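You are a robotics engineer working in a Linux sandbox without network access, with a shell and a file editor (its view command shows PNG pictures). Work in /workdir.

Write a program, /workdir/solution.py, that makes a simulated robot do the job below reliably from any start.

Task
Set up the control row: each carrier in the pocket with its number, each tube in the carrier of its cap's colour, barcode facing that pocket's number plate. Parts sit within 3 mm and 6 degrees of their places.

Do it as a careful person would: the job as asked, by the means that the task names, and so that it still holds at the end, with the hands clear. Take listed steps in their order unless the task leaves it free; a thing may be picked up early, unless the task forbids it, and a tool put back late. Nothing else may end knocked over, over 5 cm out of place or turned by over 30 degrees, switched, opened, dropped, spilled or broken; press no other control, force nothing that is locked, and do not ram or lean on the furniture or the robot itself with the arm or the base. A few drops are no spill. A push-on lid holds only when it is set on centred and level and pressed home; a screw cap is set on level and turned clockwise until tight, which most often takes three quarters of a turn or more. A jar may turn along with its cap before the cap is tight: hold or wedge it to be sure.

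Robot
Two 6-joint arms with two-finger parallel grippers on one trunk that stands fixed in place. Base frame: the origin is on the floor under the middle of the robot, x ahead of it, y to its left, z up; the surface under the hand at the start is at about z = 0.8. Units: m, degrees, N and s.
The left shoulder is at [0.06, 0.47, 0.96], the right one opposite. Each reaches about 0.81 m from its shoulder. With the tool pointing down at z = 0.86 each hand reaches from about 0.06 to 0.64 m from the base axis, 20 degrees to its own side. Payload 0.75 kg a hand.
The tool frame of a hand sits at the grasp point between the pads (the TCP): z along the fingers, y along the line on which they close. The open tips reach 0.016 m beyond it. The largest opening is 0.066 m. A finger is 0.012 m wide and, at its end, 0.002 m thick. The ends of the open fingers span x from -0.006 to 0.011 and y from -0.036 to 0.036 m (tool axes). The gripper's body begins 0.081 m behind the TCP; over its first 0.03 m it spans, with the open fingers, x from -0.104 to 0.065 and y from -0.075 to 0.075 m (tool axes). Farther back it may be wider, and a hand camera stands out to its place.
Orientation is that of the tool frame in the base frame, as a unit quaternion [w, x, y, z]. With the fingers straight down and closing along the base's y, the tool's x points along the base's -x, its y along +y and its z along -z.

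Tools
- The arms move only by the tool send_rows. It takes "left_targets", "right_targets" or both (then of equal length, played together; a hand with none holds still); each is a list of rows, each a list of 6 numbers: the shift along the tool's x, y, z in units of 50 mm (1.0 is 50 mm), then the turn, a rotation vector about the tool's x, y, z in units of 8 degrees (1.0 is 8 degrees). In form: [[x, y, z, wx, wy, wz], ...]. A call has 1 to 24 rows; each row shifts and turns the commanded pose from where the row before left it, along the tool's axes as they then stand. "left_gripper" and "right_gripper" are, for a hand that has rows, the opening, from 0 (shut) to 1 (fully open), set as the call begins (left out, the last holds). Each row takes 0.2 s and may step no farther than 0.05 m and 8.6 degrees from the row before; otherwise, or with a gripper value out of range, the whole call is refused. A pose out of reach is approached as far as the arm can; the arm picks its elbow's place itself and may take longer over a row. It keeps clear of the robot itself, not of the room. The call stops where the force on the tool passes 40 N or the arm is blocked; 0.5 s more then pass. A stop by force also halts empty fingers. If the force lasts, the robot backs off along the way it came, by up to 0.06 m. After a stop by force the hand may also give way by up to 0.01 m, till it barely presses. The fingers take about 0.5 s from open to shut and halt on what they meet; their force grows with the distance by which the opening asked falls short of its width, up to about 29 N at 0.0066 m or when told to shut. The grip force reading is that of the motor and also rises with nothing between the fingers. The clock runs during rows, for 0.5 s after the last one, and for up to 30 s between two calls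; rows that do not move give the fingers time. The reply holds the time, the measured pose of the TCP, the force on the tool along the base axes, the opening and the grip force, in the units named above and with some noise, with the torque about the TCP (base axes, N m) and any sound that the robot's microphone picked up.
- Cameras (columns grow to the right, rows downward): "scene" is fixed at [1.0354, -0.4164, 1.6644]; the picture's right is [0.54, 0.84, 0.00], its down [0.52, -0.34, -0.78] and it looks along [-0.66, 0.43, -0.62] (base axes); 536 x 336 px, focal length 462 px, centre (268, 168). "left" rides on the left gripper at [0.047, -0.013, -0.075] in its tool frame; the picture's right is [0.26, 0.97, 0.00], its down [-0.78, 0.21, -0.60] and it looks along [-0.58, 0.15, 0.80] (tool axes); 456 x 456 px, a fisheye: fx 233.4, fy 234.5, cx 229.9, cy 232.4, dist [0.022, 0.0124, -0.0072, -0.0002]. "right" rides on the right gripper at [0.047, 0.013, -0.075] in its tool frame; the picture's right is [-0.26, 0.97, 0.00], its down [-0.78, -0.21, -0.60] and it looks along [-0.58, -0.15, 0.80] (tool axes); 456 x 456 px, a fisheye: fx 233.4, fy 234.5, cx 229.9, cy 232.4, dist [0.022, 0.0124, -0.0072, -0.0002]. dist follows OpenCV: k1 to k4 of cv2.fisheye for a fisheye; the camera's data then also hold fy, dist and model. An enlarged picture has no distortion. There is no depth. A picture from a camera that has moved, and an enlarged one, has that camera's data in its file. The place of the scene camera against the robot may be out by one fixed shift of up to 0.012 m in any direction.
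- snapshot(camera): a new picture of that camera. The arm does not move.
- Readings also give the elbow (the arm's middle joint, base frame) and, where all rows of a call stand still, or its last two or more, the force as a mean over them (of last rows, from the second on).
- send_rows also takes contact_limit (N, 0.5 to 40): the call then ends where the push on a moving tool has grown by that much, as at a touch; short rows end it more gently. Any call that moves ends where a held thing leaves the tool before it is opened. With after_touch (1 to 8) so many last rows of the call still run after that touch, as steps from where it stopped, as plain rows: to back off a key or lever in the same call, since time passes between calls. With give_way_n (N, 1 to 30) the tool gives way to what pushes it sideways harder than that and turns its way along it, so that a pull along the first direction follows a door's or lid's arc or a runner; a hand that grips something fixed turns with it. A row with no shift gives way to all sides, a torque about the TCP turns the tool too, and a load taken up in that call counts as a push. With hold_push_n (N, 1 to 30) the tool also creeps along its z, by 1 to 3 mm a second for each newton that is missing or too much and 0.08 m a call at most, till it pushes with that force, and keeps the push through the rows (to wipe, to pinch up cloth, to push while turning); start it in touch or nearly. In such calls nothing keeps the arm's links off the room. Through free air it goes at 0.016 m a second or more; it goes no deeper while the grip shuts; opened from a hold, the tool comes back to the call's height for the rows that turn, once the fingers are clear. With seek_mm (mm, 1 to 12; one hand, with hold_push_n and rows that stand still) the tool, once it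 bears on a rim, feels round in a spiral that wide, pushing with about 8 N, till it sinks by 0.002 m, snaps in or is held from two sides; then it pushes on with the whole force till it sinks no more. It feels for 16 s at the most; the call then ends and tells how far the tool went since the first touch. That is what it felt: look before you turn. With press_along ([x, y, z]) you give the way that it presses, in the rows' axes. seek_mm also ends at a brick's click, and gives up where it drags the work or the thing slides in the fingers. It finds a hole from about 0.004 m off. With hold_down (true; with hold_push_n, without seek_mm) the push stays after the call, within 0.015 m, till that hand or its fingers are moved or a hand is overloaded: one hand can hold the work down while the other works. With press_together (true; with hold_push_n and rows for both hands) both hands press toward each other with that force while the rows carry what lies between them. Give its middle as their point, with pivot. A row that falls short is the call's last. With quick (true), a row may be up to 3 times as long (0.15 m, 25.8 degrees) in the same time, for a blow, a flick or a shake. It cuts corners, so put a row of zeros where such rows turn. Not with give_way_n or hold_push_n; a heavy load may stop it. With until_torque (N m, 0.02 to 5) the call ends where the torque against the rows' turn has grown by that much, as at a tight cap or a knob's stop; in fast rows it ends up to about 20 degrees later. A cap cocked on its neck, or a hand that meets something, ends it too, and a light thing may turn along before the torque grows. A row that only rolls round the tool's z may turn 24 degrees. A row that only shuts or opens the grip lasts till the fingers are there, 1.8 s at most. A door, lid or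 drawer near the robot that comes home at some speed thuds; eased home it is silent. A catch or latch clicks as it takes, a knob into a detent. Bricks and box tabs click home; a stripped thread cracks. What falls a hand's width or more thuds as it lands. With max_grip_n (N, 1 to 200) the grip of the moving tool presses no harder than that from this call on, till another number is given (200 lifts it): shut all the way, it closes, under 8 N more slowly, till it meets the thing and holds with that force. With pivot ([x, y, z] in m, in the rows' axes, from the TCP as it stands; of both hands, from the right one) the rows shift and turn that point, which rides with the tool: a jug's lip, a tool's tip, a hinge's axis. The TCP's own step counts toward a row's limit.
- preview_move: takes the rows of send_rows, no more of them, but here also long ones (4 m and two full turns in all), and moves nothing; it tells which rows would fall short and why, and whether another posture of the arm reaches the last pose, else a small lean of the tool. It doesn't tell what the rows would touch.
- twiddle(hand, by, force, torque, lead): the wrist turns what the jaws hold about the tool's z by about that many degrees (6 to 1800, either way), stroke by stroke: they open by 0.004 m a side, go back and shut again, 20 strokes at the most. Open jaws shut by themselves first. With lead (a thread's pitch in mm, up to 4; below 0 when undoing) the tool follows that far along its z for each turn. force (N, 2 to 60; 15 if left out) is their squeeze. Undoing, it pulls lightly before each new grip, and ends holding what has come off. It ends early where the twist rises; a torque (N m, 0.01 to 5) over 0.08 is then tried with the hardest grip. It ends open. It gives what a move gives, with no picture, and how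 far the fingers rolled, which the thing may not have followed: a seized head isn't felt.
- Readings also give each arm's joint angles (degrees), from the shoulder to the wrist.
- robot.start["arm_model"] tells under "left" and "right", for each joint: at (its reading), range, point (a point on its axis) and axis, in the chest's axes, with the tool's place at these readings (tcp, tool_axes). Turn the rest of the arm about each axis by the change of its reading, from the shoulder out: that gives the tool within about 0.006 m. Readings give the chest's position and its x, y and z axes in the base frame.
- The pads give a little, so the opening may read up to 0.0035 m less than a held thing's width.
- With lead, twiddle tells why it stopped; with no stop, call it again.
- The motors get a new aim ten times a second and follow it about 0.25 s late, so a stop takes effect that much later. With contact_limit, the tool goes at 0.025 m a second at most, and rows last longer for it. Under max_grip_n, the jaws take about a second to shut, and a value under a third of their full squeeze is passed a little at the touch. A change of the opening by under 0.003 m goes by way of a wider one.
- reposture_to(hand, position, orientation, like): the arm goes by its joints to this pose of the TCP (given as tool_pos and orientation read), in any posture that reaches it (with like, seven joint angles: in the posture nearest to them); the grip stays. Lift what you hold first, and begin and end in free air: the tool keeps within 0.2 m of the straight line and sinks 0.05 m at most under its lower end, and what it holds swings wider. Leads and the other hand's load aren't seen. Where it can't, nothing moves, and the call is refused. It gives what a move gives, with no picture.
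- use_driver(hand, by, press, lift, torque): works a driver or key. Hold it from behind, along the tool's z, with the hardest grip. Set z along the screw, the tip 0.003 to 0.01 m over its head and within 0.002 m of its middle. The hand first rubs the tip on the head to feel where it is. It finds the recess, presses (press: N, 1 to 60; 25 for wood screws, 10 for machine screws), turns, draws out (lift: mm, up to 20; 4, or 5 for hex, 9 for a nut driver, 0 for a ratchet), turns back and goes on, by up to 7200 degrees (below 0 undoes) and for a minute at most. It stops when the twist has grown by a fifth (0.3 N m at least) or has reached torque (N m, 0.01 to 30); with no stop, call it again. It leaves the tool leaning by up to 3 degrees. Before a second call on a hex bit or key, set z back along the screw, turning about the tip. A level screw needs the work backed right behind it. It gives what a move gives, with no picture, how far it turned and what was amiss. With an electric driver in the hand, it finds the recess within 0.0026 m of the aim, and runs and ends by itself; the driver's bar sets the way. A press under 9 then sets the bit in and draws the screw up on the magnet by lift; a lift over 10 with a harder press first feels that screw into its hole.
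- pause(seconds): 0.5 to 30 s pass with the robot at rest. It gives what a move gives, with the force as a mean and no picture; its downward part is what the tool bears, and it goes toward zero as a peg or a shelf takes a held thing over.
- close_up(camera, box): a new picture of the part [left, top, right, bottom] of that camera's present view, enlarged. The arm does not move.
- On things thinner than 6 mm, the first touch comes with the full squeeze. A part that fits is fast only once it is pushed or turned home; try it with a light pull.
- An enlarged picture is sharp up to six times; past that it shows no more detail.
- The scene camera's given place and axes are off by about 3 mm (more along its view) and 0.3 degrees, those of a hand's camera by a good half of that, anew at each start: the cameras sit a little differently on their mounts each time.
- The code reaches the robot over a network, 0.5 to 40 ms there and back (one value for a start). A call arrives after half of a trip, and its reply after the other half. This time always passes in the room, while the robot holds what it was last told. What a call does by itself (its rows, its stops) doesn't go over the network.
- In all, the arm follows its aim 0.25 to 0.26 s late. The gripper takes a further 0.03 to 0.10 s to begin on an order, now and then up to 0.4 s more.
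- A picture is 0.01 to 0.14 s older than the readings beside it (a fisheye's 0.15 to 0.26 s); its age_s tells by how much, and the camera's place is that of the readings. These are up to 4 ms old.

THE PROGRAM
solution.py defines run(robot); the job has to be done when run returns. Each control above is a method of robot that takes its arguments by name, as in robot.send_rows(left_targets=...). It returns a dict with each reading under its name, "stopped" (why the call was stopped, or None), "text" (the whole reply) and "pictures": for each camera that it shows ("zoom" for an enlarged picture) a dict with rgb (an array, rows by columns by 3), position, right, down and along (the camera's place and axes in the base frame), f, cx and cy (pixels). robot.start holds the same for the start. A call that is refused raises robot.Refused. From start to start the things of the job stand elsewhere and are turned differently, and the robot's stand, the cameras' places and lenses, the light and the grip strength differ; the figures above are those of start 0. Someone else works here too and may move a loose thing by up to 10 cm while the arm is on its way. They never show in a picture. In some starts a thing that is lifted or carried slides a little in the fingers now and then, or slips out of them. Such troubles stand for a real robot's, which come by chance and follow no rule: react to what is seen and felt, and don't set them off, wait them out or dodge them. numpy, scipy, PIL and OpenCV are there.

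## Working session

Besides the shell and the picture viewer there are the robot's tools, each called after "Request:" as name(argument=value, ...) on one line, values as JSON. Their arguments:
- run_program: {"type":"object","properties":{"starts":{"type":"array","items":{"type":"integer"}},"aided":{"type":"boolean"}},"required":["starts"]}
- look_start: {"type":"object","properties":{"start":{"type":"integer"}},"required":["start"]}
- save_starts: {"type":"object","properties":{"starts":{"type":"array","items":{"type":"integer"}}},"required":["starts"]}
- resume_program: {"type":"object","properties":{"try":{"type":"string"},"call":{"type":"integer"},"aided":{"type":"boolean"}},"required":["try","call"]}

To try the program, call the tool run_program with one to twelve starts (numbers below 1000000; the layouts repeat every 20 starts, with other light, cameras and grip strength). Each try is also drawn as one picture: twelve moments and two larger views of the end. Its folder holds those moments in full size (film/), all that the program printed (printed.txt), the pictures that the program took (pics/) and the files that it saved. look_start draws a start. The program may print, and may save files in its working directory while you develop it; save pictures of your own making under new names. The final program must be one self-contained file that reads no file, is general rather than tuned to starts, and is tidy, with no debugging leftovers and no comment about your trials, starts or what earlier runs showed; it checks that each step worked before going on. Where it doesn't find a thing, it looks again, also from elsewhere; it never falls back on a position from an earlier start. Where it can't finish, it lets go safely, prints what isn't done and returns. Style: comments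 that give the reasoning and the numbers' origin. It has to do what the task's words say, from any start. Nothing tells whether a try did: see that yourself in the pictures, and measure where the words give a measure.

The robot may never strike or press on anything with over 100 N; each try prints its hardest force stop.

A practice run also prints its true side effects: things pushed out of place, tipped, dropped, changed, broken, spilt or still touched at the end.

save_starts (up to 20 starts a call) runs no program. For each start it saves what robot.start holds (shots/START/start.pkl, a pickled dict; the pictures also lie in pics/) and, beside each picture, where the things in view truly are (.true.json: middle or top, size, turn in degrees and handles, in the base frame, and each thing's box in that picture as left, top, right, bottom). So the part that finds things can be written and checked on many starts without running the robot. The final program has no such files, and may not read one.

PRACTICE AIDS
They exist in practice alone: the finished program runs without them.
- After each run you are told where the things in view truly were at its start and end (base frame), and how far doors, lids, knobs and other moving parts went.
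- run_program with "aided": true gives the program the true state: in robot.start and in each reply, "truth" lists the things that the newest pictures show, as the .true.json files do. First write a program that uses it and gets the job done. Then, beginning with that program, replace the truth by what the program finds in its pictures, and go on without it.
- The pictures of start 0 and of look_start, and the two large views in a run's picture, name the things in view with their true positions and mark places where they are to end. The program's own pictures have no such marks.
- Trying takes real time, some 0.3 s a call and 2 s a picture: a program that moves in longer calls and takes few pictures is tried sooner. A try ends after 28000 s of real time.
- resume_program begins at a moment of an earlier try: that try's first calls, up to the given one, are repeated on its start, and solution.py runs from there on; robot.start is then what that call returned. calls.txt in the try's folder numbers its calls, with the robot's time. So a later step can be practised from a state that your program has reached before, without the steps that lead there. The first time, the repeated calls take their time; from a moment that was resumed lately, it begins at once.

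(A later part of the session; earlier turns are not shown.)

View /workdir/v/a.png

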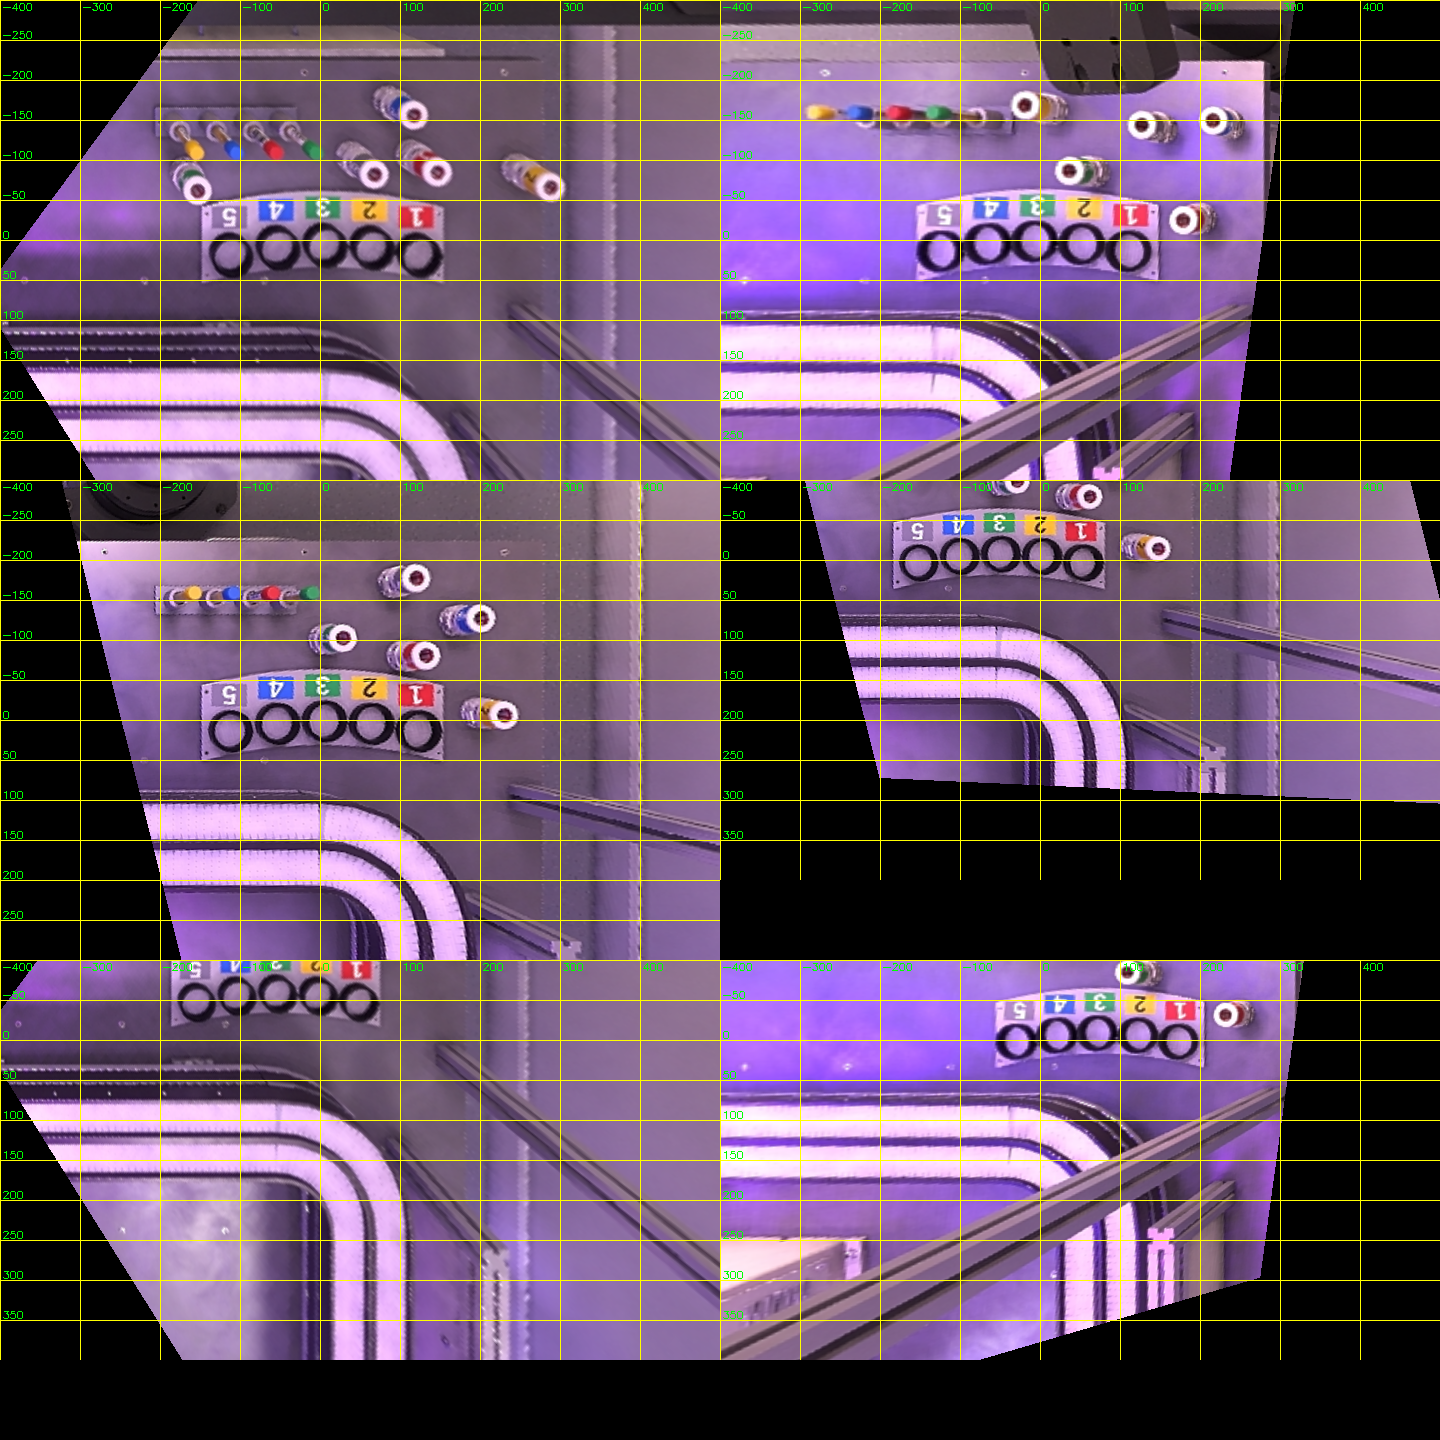

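```bash
cd /workdir && ls && cat src/a_head.py src/b_model.py src/c_view.py
```

```text
bundle.py
dv.py
dv2.py
lib0.py
logw.py
mont.py
pics
runs
shots
solution.py
src
start0
survey.py
v
"""Set up the control row: carriers into their pockets, tubes into their carriers, barcodes to the plates.

All lengths are in mm and all angles in degrees unless a name says otherwise; poses are 4x4 matrices.
"""
import itertools

import cv2
import numpy as np
from scipy.spatial import ConvexHull
from scipy.spatial.transform import Rotation

UP = np.array([0.0, 0.0, 1.0])
TABLE = 800.0


# ---------------------------------------------------------------- small geometry

def unit(v):
    return v / (np.linalg.norm(v, axis=-1, keepdims=True) + 1e-12)


def turn(vector):
    """Rotation matrix of a rotation vector in degrees."""
    return Rotation.from_rotvec(np.radians(vector)).as_matrix()


def turn_of(matrix):
    return np.degrees(Rotation.from_matrix(matrix).as_rotvec())


def pose(rotation=np.eye(3), position=(0, 0, 0)):
    result = np.eye(4)
    result[:3, :3], result[:3, 3] = rotation, position
    return result


def apply(frame, points):
    return np.asarray(points, float) @ frame[:3, :3].T + frame[:3, 3]


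def motion(step, centre):
    """The rigid motion that turns by step[3:] about centre and then shifts by step[:3]."""
    rotation = turn(step[3:])
    return pose(rotation, centre - rotation @ centre + step[:3])


def gap(start, end):
    """Shift and turn, in base axes, that lead from one pose to another."""
    return np.r_[end[:3, 3] - start[:3, 3], turn_of(end[:3, :3] @ start[:3, :3].T)]


def moved(frame, step):
    return motion(np.asarray(step, float), frame[:3, 3]) @ frame


def raised(frame, height):
    return moved(frame, [0, 0, height, 0, 0, 0])


def wrap(angle):
    return (angle + 180.0) % 360.0 - 180.0


def bearing(vector):
    return np.degrees(np.arctan2(vector[1], vector[0]))


def tool_axes(heading, tilt):
    """Fingers down, leaning by tilt towards heading; the jaws' line stays level."""
    return turn([0, 0, heading]) @ turn([0, 180 - tilt, 0])


# ---------------------------------------------------------------- the parts, measured in close-ups

COLOURS = ("red", "yellow", "green", "blue", "grey")      # numbers 1 to 5, on bands and plates alike

# Colour mixes in which a feature is brighter than what surrounds it, even under violet light.
MIXES = {"red": (1, -.6, -.4), "yellow": (.5, .5, -1), "green": (-.6, 1, -.4), "blue": (-1, .6, .4),
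         "grey": (-.3, -.5, -.2), "dark": (-.4, -.3, -.3), "white": (.15, .7, .15), "hole": (0, -.7, -.3),
         "any": (.3, .5, .2)}
MIX_NAMES = list(MIXES)

DIM = dict(plate_z=4.6, label_x=-44.0, label_w=43.7, label_h=27.7, ring_r=25.9, ring_z=14.0, ring_in=19.55, ring_lip=20.8, ring_z0=4.4, ring_z1=4.3,
           ring_lipz=11.4, car_r=16.27, car_top=45.4, car_hole=8.85, car_holez=45.7, band0=28.15, band1=42.7, base_r=18.0,
           cap_r=8.05, cap0=65.1, cap1=78.7, sleeve_r=12.4, sleeve_in=7.95, sleeve_z=30.6, rack_x=-150.0, rack_y=-120.0, base_z=0.5, glass_r=6.5)

# The row's frame stands on the table under pocket 3, with x from the number plates to the pockets.
POCKETS = dict(zip(COLOURS, [(12, 116), (3, 58), (0, 0), (3, -58), (12, -116)]))


class Part:
    """A round part; its frame stands at the middle of its foot with z along its axis.

    rims:   circles that show as edges: radius, height, the normals of the two faces that meet there
            (0 outward, 90 up), whether it is an outline or a painted edge, the colour mix, and the way
            (again 0 outward, 90 up) in which that mix falls.
    walls:  cylinder walls whose two outlines show: radius, from and to height, colour mix.
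    solids: hollow cylinders that hide what is behind them: inner and outer radius, from and to height.
    """
    rims = walls = solids = ()
    PIVOT = 0.0

    def __init__(self, colour, frame):
        self.colour, self.frame = colour, frame
        self.support = self.count = 0

    @property
    def foot(self):
        return self.frame[:3, 3]

    @property
    def axis(self):
        return self.frame[:3, 2]

    def edges(self, eye):
        """Rows of point, tangent, falling direction and mix for the edges that face the eye."""
        eye = apply(np.linalg.inv(self.frame), eye)
        rows = self.local_edges(eye)
        rotation = self.frame[:3, :3].T
        return np.c_[apply(self.frame, rows[:, :3]), rows[:, 3:6] @ rotation, rows[:, 6:9] @ rotation, rows[:, 9]]

    def local_edges(self, eye):
        rows = []
        for radius, height, first, second, outline, mix, falls in self.rims:
            angles = np.linspace(0, 2 * np.pi, int(radius * 1.2 + 16), endpoint=False)
            out = np.c_[np.cos(angles), np.sin(angles), 0 * angles]
            points = out * radius + UP * height
            sight = unit(eye - points)
            one, two, fall = (out * np.cos(a) + UP * np.sin(a) for a in np.radians([first, second, falls]))
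            one, two = (one * sight).sum(1), (two * sight).sum(1)
            shows = one * two < 0 if outline else np.minimum(one, two) > 0.15
            rows.append(edge_rows(points, np.cross(UP, out), fall, mix)[shows])
        distance = np.hypot(*eye[:2])
        for radius, low, high, mix in self.walls:
            if distance > 0.25 * abs(eye[2] - high) + radius:
                for side in (-1, 1):
                    angle = np.arctan2(eye[1], eye[0]) + side * np.arccos(radius / distance)
                    out = np.array([np.cos(angle), np.sin(angle), 0])
                    heights = np.linspace(low, high, int((high - low) / 2.5) + 2)
                    rows.append(edge_rows(out * radius + UP * heights[:, None], UP, out, mix))
        return np.vstack(rows)


def edge_rows(points, tangent, fall, mix):
    ones = np.ones((len(points), 1))
    return np.c_[points, ones * tangent, ones * fall, ones * MIX_NAMES.index(mix)]


class Pocket(Part):
    """A black ring with a chamfered bore, and its number plate."""

    def __init__(self, colour, frame):
        super().__init__(colour, frame)
        d = DIM
        self.rims = [(d["ring_r"], d["ring_z"], 0, 90, True, "dark", 0), (d["ring_r"], d["ring_z0"], 0, 90, False, "dark", 0),
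                     (d["ring_in"], d["ring_z1"], 180, 90, False, "dark", 180), (d["ring_lip"], d["ring_z"], 150, 90, True, "dark", 180),
                     (d["ring_in"], d["ring_lipz"], 150, 180, True, "dark", 180)]
        self.solids = [(19.5, 26, 0, 10), (21.5, 26, 10, 14.3)]

    def local_edges(self, eye):
        d = DIM
        corners = np.array([[d["label_x"] + x * d["label_h"] / 2, y * d["label_w"] / 2, d["plate_z"]] for x, y in ((1, 1), (-1, 1), (-1, -1), (1, -1), (1, 1))])
        rows = [super().local_edges(eye)]
        for start, end in zip(corners, corners[1:]):
            along = unit(end - start)
            shares = np.array([.07, .17, .27, .73, .83, .93])[:, None]      # the digit nearly touches the middle
            rows.append(edge_rows(start + (end - start) * shares, along, np.cross(along, UP), self.colour))
        return np.vstack(rows)


class Sleeve(Part):
    """One of the rack's four steel cups."""

    def __init__(self, colour, frame):
        super().__init__(colour, frame)
        d = DIM
        self.rims = [(d["sleeve_r"], d["sleeve_z"], 90, 90, False, "any", 0), (d["sleeve_in"], d["sleeve_z"], 90, 90, False, "any", 180)]
        self.solids = [(7.9, 12.3, 0, 31)]


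class Carrier(Part):
    def __init__(self, colour, frame):
        super().__init__(colour, frame)
        d = DIM
        self.rims = [(d["car_r"], d["car_top"], 0, 90, True, "white", 0), (d["car_hole"], d["car_holez"], 90, 90, False, "hole", 0),
                     (d["car_r"], d["band1"], 0, 0, False, colour, 90), (d["car_r"], d["band0"], 0, 0, False, colour, -90)]
        self.walls = [(d["car_r"], 30, 41, colour)] if colour != "grey" else []
        self.solids = [(8.7, 16.3, 16, 46), (0, 19, 0, 16)]


class Tube(Part):
    def __init__(self, colour, frame):
        super().__init__(colour, frame)
        d = DIM
        self.rims = [(d["cap_r"], d["cap1"], 0, 90, True, colour, 45), (d["cap_r"], d["cap0"], 0, -90, True, colour, -45)]
        self.walls = [(d["cap_r"], 67, 77, colour)]
        self.solids = [(0, 8.25, 65, 80), (0, 6.5, 0, 65)]


# One finger's hull in the tool frame, as sections: z, from and to x, and from and to y beyond the half opening.
FINGER = [(16, -5, 7, 0, 2), (-32, -17, 20, 4.5, 23), (-45, -22, 32, 6, 26), (-58, -24, 31, 7, 27), (-80, -20, 20, 8, 27)]


def finger_corners(opening, side):
    return np.array([[x, side * (opening / 2 + y), z] for z, x0, x1, y0, y1 in FINGER for x in (x0, x1) for y in (y0, y1)])


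# ---------------------------------------------------------------- pictures

class View:
    """A picture with its camera. For a hand's camera, tool is the TCP's pose, which moves with it."""

    def __init__(self, picture, tool=None, opening=0.0):
        self.rgb = np.asarray(picture["rgb"], np.float32)
        axes = np.array([picture["right"], picture["down"], picture["along"]], float).T
        self.frame = pose(Rotation.from_matrix(axes).as_matrix(), 1000 * np.asarray(picture["position"], float))
        self.focal = np.array([picture["f"], picture.get("fy", picture["f"])])
        self.centre = np.array([picture["cx"], picture["cy"]])
        self.dist = picture["dist"] if picture.get("model") == "fisheye" else None
        self.size = np.array(self.rgb.shape[1::-1])
        self.tool, self.opening = tool, opening

    @property
    def eye(self):
        return self.frame[:3, 3]

    def shift(self, change):
        self.frame = change @ self.frame
        if self.tool is not None:
            self.tool = change @ self.tool

    def project(self, points):
        local = (points - self.eye) @ self.frame[:3, :3]
        if self.dist is None:
            return self.centre + self.focal * local[..., :2] / np.maximum(local[..., 2:], 1.0)
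        radius = np.hypot(local[..., :1], local[..., 1:2]) + 1e-9
        angle = np.arctan2(radius, local[..., 2:])
        bend = np.polyval([*self.dist[::-1], 1], np.minimum(angle, 1.5) ** 2)
        return self.centre + self.focal * local[..., :2] * angle * bend / radius

    def inside(self, pixels, margin=3):
        result = ((pixels >= margin) & (pixels <= self.size - 1 - margin)).all(-1)
        if self.dist is not None:           # the fisheye's corners are black beyond 64 degrees
            result &= np.linalg.norm((pixels - self.centre) / self.focal, axis=-1) < 1.13
        return result

    def sample(self, pixels, image=None):
        flat = np.asarray(pixels, np.float32).reshape(-1, 2)
        padded = np.resize(flat, (len(flat) // 256 + 1, 256, 2))      # remap wants a picture's shape
        values = cv2.remap(self.rgb if image is None else image, padded, None, cv2.INTER_LINEAR,
                           borderMode=cv2.BORDER_REPLICATE)
        return values.reshape(-1, *values.shape[2:])[:len(flat)].reshape(pixels.shape[:-1] + values.shape[2:])

    def hidden(self, points, parts, owners=None, margin=1.0):
        """Which points lie behind a part or a finger. A part hides its own points with a negative margin."""
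        result = np.zeros(len(points), bool)
        for index, part in enumerate(parts):
            start, end = (apply(np.linalg.inv(part.frame), p) for p in (points, self.eye))
            ray = end - start
            grow = margin if owners is None else np.where(owners == index, -0.6, margin)
            rise = np.where(abs(ray[:, 2]) < 1e-6, 1e-6, ray[:, 2])
            nearest = -(start[:, :2] * ray[:, :2]).sum(1) / ((ray[:, :2] ** 2).sum(1) + 1e-9)
            for inner, outer, low, high in part.solids:
                a, b = np.sort(np.clip([(low - grow - start[:, 2]) / rise, (high + grow - start[:, 2]) / rise], 0, 1), 0)
                reach = np.linalg.norm(start[:, :2] + ray[:, :2] * np.array([a, b, np.clip(nearest, a, b)])[..., None], axis=2)
                result |= (b > a) & (reach[2] < outer + grow) & (reach[:2].max(0) > inner - grow)
        if self.tool is not None:
            start, end = (apply(np.linalg.inv(self.tool), p) for p in (points, self.eye))
            for side in (-1, 1):
                planes = ConvexHull(finger_corners(self.opening, side)).equations
                depth = start @ planes[:, :3].T + planes[:, 3] - 1.5        # the camera's mount is known to 1.5 mm
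                rate = (end - start) @ planes[:, :3].T
                meets = -depth / np.where(abs(rate) < 1e-9, 1e-9, rate)
                enter = np.where(rate < 0, meets, 0).max(1, initial=0)
                result |= enter < np.where(rate >= 0, meets, 1).min(1, initial=1)
        return result


class Outline:
    """The edges of some parts that a view should show."""

    def __init__(self, view, parts, others=()):
        rows = [part.edges(view.eye) for part in parts]
        owner = np.repeat(np.arange(len(parts)), [len(r) for r in rows])
        rows = np.vstack(rows)
        keep = view.inside(view.project(rows[:, :3]))
        keep[keep] = ~view.hidden(rows[keep, :3], [*parts, *others], owner[keep])
        rows, self.owner = rows[keep], owner[keep]
        self.view, self.points, self.mix = view, rows[:, :3], rows[:, 9].astype(int)
        self.pixels = view.project(self.points)
        along = view.project(self.points + 0.1 * rows[:, 3:6]) - self.pixels
        fall = view.project(self.points + 0.1 * rows[:, 6:9]) - self.pixels
        self.normal = unit(along[:, ::-1] * [1, -1])
        self.normal *= np.sign((self.normal * fall).sum(1, keepdims=True))
        self.weights = np.array(list(MIXES.values()), np.float32)[self.mix]
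        self.signless = self.mix == MIX_NAMES.index("any")

    def contrast(self, pixels, span, image=None):
        """How much each edge's mix falls across these pixels (leading axes are free)."""
        drop = self.view.sample(pixels - span * self.normal, image) - self.view.sample(pixels + span * self.normal, image)
        drop = (drop * self.weights).sum(-1)
        return np.where(self.signless, 0.6 * abs(drop), drop)

    def search(self, radius):
        """For each edge, how far along its normal the picture has it (pixels), and how strong it is there."""
        offsets = np.arange(-radius - 0.5, radius + 0.51, 0.5)
        drop = self.contrast(self.pixels + offsets[:, None, None] * self.normal, 0.9)
        peak = (drop[1:-1] >= drop[:-2]) & (drop[1:-1] > drop[2:])
        nearness = np.exp(-0.5 * (offsets[1:-1, None] / radius) ** 2)
        best = np.where(peak, drop[1:-1] * nearness, 0).argmax(0)
        each = np.arange(len(best))
        before, top, after = (drop[best + k, each] for k in range(3))
        fine = 0.25 * (before - after) / np.minimum(before - 2 * top + after, -1e-3)
        return offsets[best + 1] + np.clip(fine, -0.5, 0.5), np.where(peak[best, each], top, 0)


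def rough_align(view, parts, spread, others=()):
    """Move the camera within spread (6 deviations) to where the parts' edges meet the most contrast."""
    outline = Outline(view, parts, others)
    if len(outline.points) < 30:
        return
    random = np.random.default_rng(0)
    centre = view.tool[:3, 3] if view.tool is not None else view.eye
    mean, cover = np.zeros(6), np.diag(spread ** 2)
    for span in (6.0, 4.5, 3.5, 2.5, 2.0):
        image = cv2.GaussianBlur(view.rgb, (0, 0), span / 2.5)
        steps = random.multivariate_normal(mean, cover, 400)
        points = (outline.points - centre - steps[:, None, :3]) @ turn(steps[:, 3:]) + centre
        score = np.tanh(outline.contrast(view.project(points), span / 1.5, image) / 50).sum(1)
        best = steps[np.argsort(2 * ((steps / spread) ** 2).sum(1) - score)[:30]]
        mean, cover = best.mean(0), 1.5 * np.cov(best.T) + np.diag((0.08 * spread) ** 2)
    view.shift(motion(mean, centre))


def refine(view, parts, spread, free, held=None, others=(), radii=(5, 3, 2, 1.5), prior=None):
    """Fit the camera and the free parts to the picture's edges, by robust least squares.

    spread: the camera's 6 deviations about prior (a pose of the camera; as it stands if left out).
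    free:   for each part that may move, the deviations of its x, y, z and of its lean.
    held:   the part that rides with the camera.
    Leaves in each part the share of its edges that were found; returns the camera's covariance.
    """
    anchor = np.linalg.inv(view.frame) @ (view.tool if view.tool is not None else view.frame)
    start = (view.frame if prior is None else prior) @ anchor
    movers = [part for part in parts if part in free]
    sigma = np.concatenate([spread] + [[*free[part][:3], free[part][3], free[part][3], free[part][3]] for part in movers])
    total = np.zeros(len(sigma))
    total[:6] = gap(start, view.frame @ anchor)
    normal_matrix = np.diag(sigma ** -2.0)
    for radius in radii:
        outline = Outline(view, parts, others)
        if len(outline.points) < 8:
            break
        offset, strength = outline.search(radius)
        points, centre = outline.points, (view.frame @ anchor)[:3, 3]
        slope = np.stack([((view.project(points + 0.05 * e) - outline.pixels) * outline.normal).sum(1) / 0.05
                          for e in np.eye(3)], 1)
        rides = np.array([part is held for part in parts])[outline.owner, None]
        pivots = [part.foot + part.axis * part.PIVOT for part in movers]
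        blocks = [-np.c_[slope, np.radians(np.cross(points - centre, slope))] * ~rides]
        for part, pivot in zip(movers, pivots):
            own = (outline.owner == parts.index(part))[:, None]
            blocks.append(np.c_[slope, np.radians(np.cross(points - pivot, slope))] * own)
        jacobian = np.hstack(blocks)
        trust = np.clip((strength - 5) / 25, 0, 1) / 0.6 ** 2         # a clear edge is good to 0.6 pixels
        step = np.zeros(len(sigma))
        for scale in np.geomspace(radius, max(0.45, radius / 5), 5):
            weight = trust / (1 + ((offset - jacobian @ step) / scale) ** 2) ** 2
            normal_matrix = jacobian.T @ (jacobian * weight[:, None]) + np.diag(sigma ** -2.0)
            step = np.linalg.solve(normal_matrix, jacobian.T @ (weight * offset) - total / sigma ** 2)
        total += step
        for k, (part, pivot) in enumerate(zip(movers, pivots), 1):
            part.frame = motion(step[6 * k:6 * k + 6], pivot) @ part.frame
        change = motion(step[:6], centre)
        view.shift(change)
        if held is not None:
            held.frame = change @ held.frame
        found = (abs(offset - jacobian @ step) < 0.9) & (strength > 8)
        for index, part in enumerate(parts):
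            own = outline.owner == index
            part.count, part.support = own.sum(), found[own].sum() / max(own.sum(), 1)
    return np.linalg.inv(normal_matrix)[:6, :6]
```

```bash
cd /workdir && cat dv.py dv2.py logw.py lib0.py mont.py; cat /tmp/c.py; ls runs runs/*
```

```text
import json,cv2,numpy as np,glob,pickle
from mont import mont
def load(path):
    path=path.replace('.png','')
    p=json.load(open(path+'.json'))
    for k in ('position','right','down','along','dist'):
        if k in p: p[k]=np.array(p[k],float)
    p['rgb']=cv2.imread(path+'.png')[...,::-1].copy()
    return p
def truth(i):
    T={}
    for c in ['scene','left','right']:
        for t in json.load(open(f'/workdir/shots/{i%20}/pics/000_{c}.true.json'))['things']: T[t['name']]=t
    return T
def proj(p,X):
    d=np.asarray(X,float)-p['position']
    x,y,z=d@p['right'],d@p['down'],d@p['along']
    if p.get('model')=='fisheye':
        r=np.hypot(x,y)+1e-12; t=np.arctan2(r,z); k=p['dist']; t2=t*t
        s=t*(1+t2*(k[0]+t2*(k[1]+t2*(k[2]+t2*k[3]))))/r
        return np.stack([p['cx']+p['f']*x*s,p['cy']+p['fy']*y*s],-1)
    return np.stack([p['cx']+p['f']*x/z,p['cy']+p['f']*y/z],-1)
def ortho(p,x0,x1,y0,y1,z,res):
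    xs=np.arange(x0,x1,res); ys=np.arange(y0,y1,res)
    X=np.stack(list(np.meshgrid(xs,ys,indexing='ij'))+[np.full((len(xs),len(ys)),z)],-1)
    uv=proj(p,X).astype(np.float32)
    return cv2.remap(p['rgb'][...,::-1].copy(),uv[...,0],uv[...,1],cv2.INTER_CUBIC)
import glob,json,pickle,sys,time
for f in sorted(glob.glob('/workdir/src/[a-y]_*.py')): exec(compile(open(f).read(),f,'exec'))
from dv import load,truth
from mont import mont
np.set_printoptions(precision=2,suppress=True,linewidth=170)
def read_tool(r,h):
    q=r[h+'_orientation']; return pose(Rotation.from_quat([*q[1:],q[0]]).as_matrix(),1000*np.array(r[h+'_tool_pos']))
def true_parts(T):
    o=np.array(T['red capped control tube']['centre'])*1000+[150,98,0]; o[2]=800
    P=[Pocket(c,pose(position=o+[*POCKETS[c],0])) for c in COLOURS]
    P+=[Sleeve(None,pose(position=o+[DIM['rack_x'],DIM['rack_y']+y,0])) for y in(-66,-22,22,66)]
    for n,t in T.items():
        c=np.array(t['centre'])*1000
        if 'banded' in n: P.append(Carrier(n.split()[0],pose(position=c-[0,0,23])))
        if 'control' in n: P.append(Tube(n.split()[0],pose(position=c-[0,0,39.8])))
    return P
def shots(run):
    log=pickle.load(open(run+'/log.pkl','rb')); last=log[0][2]; out=[]
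    fs=sorted((f for f in glob.glob(run+'/pics/*.png') if '/000_' not in f),key=lambda f:int(f.split('/')[-1].split('_')[0]))
    for i,(n,kw,r) in enumerate(log):
        if 'left_tool_pos' in r: last=r
        if n in('snapshot','close_up') and 'refused' not in r:
            out.append((i,kw['camera'],fs[len(out)],last))
    return out
def mkview(h,f,r):
    return View(load(f),read_tool(r,h),r[h+'_grip_width']*1000) if h!='scene' else View(load(f))
def draw(view,parts,scale=2,fingers=False,others=()):
    im=cv2.resize(np.clip(view.rgb[...,::-1],0,255).astype(np.uint8),None,fx=scale,fy=scale,interpolation=cv2.INTER_CUBIC)
    px=lambda u: tuple((((u+.5)*scale-.5)*16).astype(int))
    if parts:
        o=Outline(view,parts,others)
        if len(o.points):
            off,st=o.search(1.5)
            for u,a,s in zip(o.pixels,off,st): cv2.circle(im,px(u),int(12+3*scale),(0,255,0) if abs(a)<.9 and s>8 else (0,128,255),-1,cv2.LINE_AA,4)
    if fingers:
        for side in(-1,1):
            c=apply(view.tool,finger_corners(view.opening,side)).reshape(-1,4,3)
            for k in range(4):
                for a,b in zip(c[:,k],c[1:,k]):
                    for u in view.project(np.linspace(a,b,25)): cv2.circle(im,px(u),14,(255,255,0),-1,cv2.LINE_AA,4)
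    return im
def chain0(m,q):
    T=np.eye(4); P=[];A=[]
    for j in (0,1,3,4,5,6):
        p=np.array(m['point'][j])*1000+[0,0,960]; a=unit(np.array(m['axis'][j])); P.append(apply(T,p)); A.append(T[:3,:3]@a)
        T=T@motion(np.r_[0,0,0,a*(q[j]-m['at'][j])],p)
    tcp=T@pose(np.array(m['tool_axes']).T,np.array(m['tcp'])*1000+[0,0,960]); P=np.array(P);A=np.array(A)
    return tcp,np.c_[np.radians(np.cross(A,tcp[:3,3]-P)),A].T,P,A
def plot(series,title='',w=520,h=330):
    im=np.full((h,w,3),255,np.uint8); A=np.vstack([np.c_[s[0],s[1]] for s in series]); lo,hi=A.min(0),A.max(0)+1e-9
    f=lambda x,y:(int(45+(x-lo[0])/(hi[0]-lo[0])*(w-55)),int(h-20-(y-lo[1])/(hi[1]-lo[1])*(h-40)))
    for ax in(0,1):
        st=10**np.floor(np.log10((hi[ax]-lo[ax])/4)); st*=5 if (hi[ax]-lo[ax])/st>20 else 2 if (hi[ax]-lo[ax])/st>10 else 1
        for t in np.arange(np.ceil(lo[ax]/st)*st,hi[ax],st):
            a,b=(f(t,lo[1]),f(t,hi[1])) if ax==0 else (f(lo[0],t),f(hi[0],t)); cv2.line(im,a,b,(225,225,225)); cv2.putText(im,f'{t:.3g}' if abs(t)>1e-9 else '0',(a[0]-8,h-5) if ax==0 else (2,a[1]+4),0,.35,(0,0,0))
    for s,c in zip(series,[(0,0,255),(0,160,0),(255,0,0),(0,170,220),(200,0,200),(90,90,90)]*9):
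        p=[f(x,y) for x,y in zip(s[0],s[1])]
        for a in p: cv2.circle(im,a,2,c,-1)
        if len(s)<3:
            for a,b in zip(p,p[1:]): cv2.line(im,a,b,c,1,cv2.LINE_AA)
    cv2.putText(im,title,(50,13),0,.45,(0,0,0)); return im
class Logged:
    def __init__(s,robot):
        s._r=robot; s.start=robot.start; s.Refused=robot.Refused; s.log=[('start',{},s._slim(robot.start))]
    def _slim(s,r): return {k:v for k,v in r.items() if k not in('pictures','text')}
    def __getattr__(s,n):
        f=getattr(s._r,n)
        def g(**kw):
            try: r=f(**kw)
            except s.Refused as e:
                s.log.append((n,kw,{'refused':str(e)})); raise
            s.log.append((n,kw,s._slim(r))); return r
        return g
    def save(s):
        import pickle; pickle.dump(s.log,open('log.pkl','wb'))
import numpy as np, pickle
from scipy.spatial.transform import Rotation as Rot
np.set_printoptions(precision=2,suppress=True,linewidth=160)
def pose_of(r,h):
    T=np.eye(4); q=r[h+'_orientation']; T[:3,:3]=Rot.from_quat([*q[1:],q[0]]).as_matrix(); T[:3,3]=r[h+'_tool_pos']; return T
def tool(p,yaw=0,tilt=0):
    T=np.eye(4); T[:3,:3]=(Rot.from_euler('z',yaw,degrees=True)*Rot.from_euler('y',180-tilt,degrees=True)).as_matrix(); T[:3,3]=p; return T
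def rows(A,B,step=0.04,turn=7.5,n=None):
    w=Rot.from_matrix(A[:3,:3].T@B[:3,:3]).as_rotvec(); d=B[:3,3]-A[:3,3]
    n=n or max(1,int(np.ceil(max(np.linalg.norm(d)/step,np.degrees(np.linalg.norm(w))/turn))))
    return [[*((A[:3,:3]@Rot.from_rotvec(w*k/n).as_matrix()).T@d/n/0.05),*(np.degrees(w)/n/8)] for k in range(n)]
def diff(A,B):
    return np.r_[(B[:3,3]-A[:3,3])*1000,np.degrees(Rot.from_matrix(B[:3,:3]@A[:3,:3].T).as_rotvec())]
class Arm:
    def __init__(s,robot,h):
        s.robot=robot; s.h=h; s.r=robot.start; s.cmd=pose_of(s.r,h)
    @property
    def pose(s): return pose_of(s.r,s.h)
    def go(s,B,grip=None,step=0.04,still=0,**kw):
        R=[[float(v) for v in r] for r in rows(s.cmd,B,step)]+[[0]*6]*still
        for k in range(0,len(R),24):
            a={s.h+'_targets':R[k:k+24]}
            if grip is not None: a[s.h+'_gripper']=grip
            s.r=s.robot.send_rows(**a,**kw)
        s.cmd=B.copy(); return s.r
    def say(s,tag=''):
        print(tag,s.h,'err',diff(s.cmd,s.pose),'F',s.r[s.h+'_force'],'w',s.r[s.h+'_grip_width'],s.r['stopped'] or '')
def proj(p,X):
    d=np.array(X)-p['position']; 
    return p['cx']+p['f']*(d@p['right'])/(d@p['along']), p['cy']+p['f']*(d@p['down'])/(d@p['along'])
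def scene_zoom(robot,X,w):
    p=robot.start['pictures']['scene']; u,v=proj(p,X); w=max(45,w*p['f']/np.linalg.norm(X-p['position']))
    try: return robot.close_up(camera='scene',box=[u-w,v-w*0.627,u+w,v+w*0.627])
    except robot.Refused as e: print(e)
import sys,cv2,numpy as np
def mont(ims,cols,out,scale=1,labels=None):
    ims=[cv2.resize(i,None,fx=scale,fy=scale,interpolation=cv2.INTER_CUBIC) if scale!=1 else i.copy() for i in ims]
    h=max(i.shape[0] for i in ims); w=max(i.shape[1] for i in ims)
    rows=(len(ims)+cols-1)//cols
    M=np.zeros((rows*h,cols*w,3),np.uint8)
    for k,i in enumerate(ims):
        if i.ndim==2: i=cv2.cvtColor(i,cv2.COLOR_GRAY2BGR)
        if labels: cv2.putText(i,str(labels[k]),(3,14),0,0.45,(0,255,255),1)
        M[k//cols*h:k//cols*h+i.shape[0],k%cols*w:k%cols*w+i.shape[1]]=i
    cv2.imwrite(out,M)
if __name__=='__main__':
    out,cols,scale=sys.argv[1],int(sys.argv[2]),float(sys.argv[3])
    mont([cv2.imread(f) for f in sys.argv[4:]],cols,out,scale,[f.split('/')[-1][:-4] for f in sys.argv[4:]])
exec(open('/workdir/dv2.py').read())
from scipy.optimize import least_squares
F=dict(zt=16.,xa=-4.,xb=7.,y0=1.,k=.1,ka=.25,kb=.27,t0=2.,kt=.42)
def lines(F,w):
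    rows=[]
    for s in(-1,1):
        d=np.linspace(2,36,14)[:,None]; yi=w/2+F['y0']; yo=w/2+F['t0']
        a=np.array([-F['ka'],s*F['k'],-1]); rows.append(edge_rows(np.array([F['xa'],s*yi,F['zt']])+d*a,unit(a),[-1,0,0],'dark'))
        a=np.array([F['kb'],s*F['kt'],-1]); rows.append(edge_rows(np.array([F['xb'],s*yo,F['zt']])+d*a,unit(a),[0,s,0],'dark'))
        rows.append(edge_rows(np.linspace([F['xa']+2,s*yi,F['zt']],[F['xb']-2,s*yi,F['zt']],6),[1,0,0],[0,0,1],'dark'))
    return np.vstack(rows)
class J(Part):
    def local_edges(s,eye): return lines(F,s.w)
HE={(9,'left'):[-2.07,.3,1.85],(9,'right'):[-1.3,-.44,1.58],(6,'left'):[.21,.55,-3.09],(6,'right'):[-1.96,-.55,-.22],(11,'left'):[0,-1.63,-3.03],(11,'right'):[-3.29,-2,1.04]}
K=list(HE); keys=list(F); x=np.r_[[F[k] for k in keys],-np.array([HE[k] for k in K]).ravel()]; x0=x.copy()
V=[(K.index((s,h)),mkview(h,f,r)) for s in(9,6,11) for i,h,f,r in shots(f'runs/006_start{s}')]
for n,v in V: v.t=v.tool; v.tool=None
for rad in(10,7,4,2,1.5):
    F.update(zip(keys,x)); M=[]
    for n,v in V:
        j=J(None,v.t@pose(position=x[len(keys)+3*n:][:3])); j.w=v.opening; o=Outline(v,[j]); off,st=o.search(rad)
        if len(off)==68: M.append((n,v,o.pixels+o.normal*off[:,None],o.normal,st>15))
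    def res(x):
        G=dict(zip(keys,x))
        return np.concatenate([((v.project(apply(v.t,lines(G,v.opening)[:,:3]+x[len(keys)+3*n:][:3]))-m)*nn).sum(1)[ok] for n,v,m,nn,ok in M]+[(x-x0)*.3])
    r=least_squares(res,x,loss='soft_l1',f_scale=rad/6,max_nfev=10); x=r.x
    print(np.median(abs(r.fun)),len(M),{k:round(float(a),3) for k,a in zip(keys,x)})
print(np.c_[x[len(keys):].reshape(-1,3),x0[len(keys):].reshape(-1,3)])
F.update(zip(keys,x)); ims=[]
for n,v in [V[k] for k in(0,3,22,59)]:
    j=J(None,v.t@pose(position=x[len(keys)+3*n:][:3])); j.w=v.opening; ims.append(draw(v,[j])[280:680])
mont(ims,2,'v/a.png')
runs:
002_start1
003_start4
004_start13
004_start2
004_start5
004_start9
005_start4
006_start11
006_start6
006_start9
007_start2

runs/002_start1:
pics

runs/003_start4:
calls.txt
film
film.png
pics
printed.txt
solution.py

runs/004_start13:
calls.txt
film
film.png
pics
printed.txt
solution.py

runs/004_start2:
calls.txt
film
film.png
pics
printed.txt
solution.py

runs/004_start5:
calls.txt
film
film.png
pics
printed.txt
solution.py

runs/004_start9:
calls.txt
film
film.png
pics
printed.txt
solution.py

runs/005_start4:
calls.txt
film
film.png
pics
printed.txt
solution.py

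runs/006_start11:
calls.txt
film
film.png
log.pkl
pics
printed.txt
solution.py

runs/006_start6:
calls.txt
film
film.png
log.pkl
pics
printed.txt
solution.py

runs/006_start9:
calls.txt
film
film.png
log.pkl
pics
printed.txt
solution.py

runs/007_start2:
calls.txt
film
film.png
log.pkl
pics
printed.txt
solution.py
```

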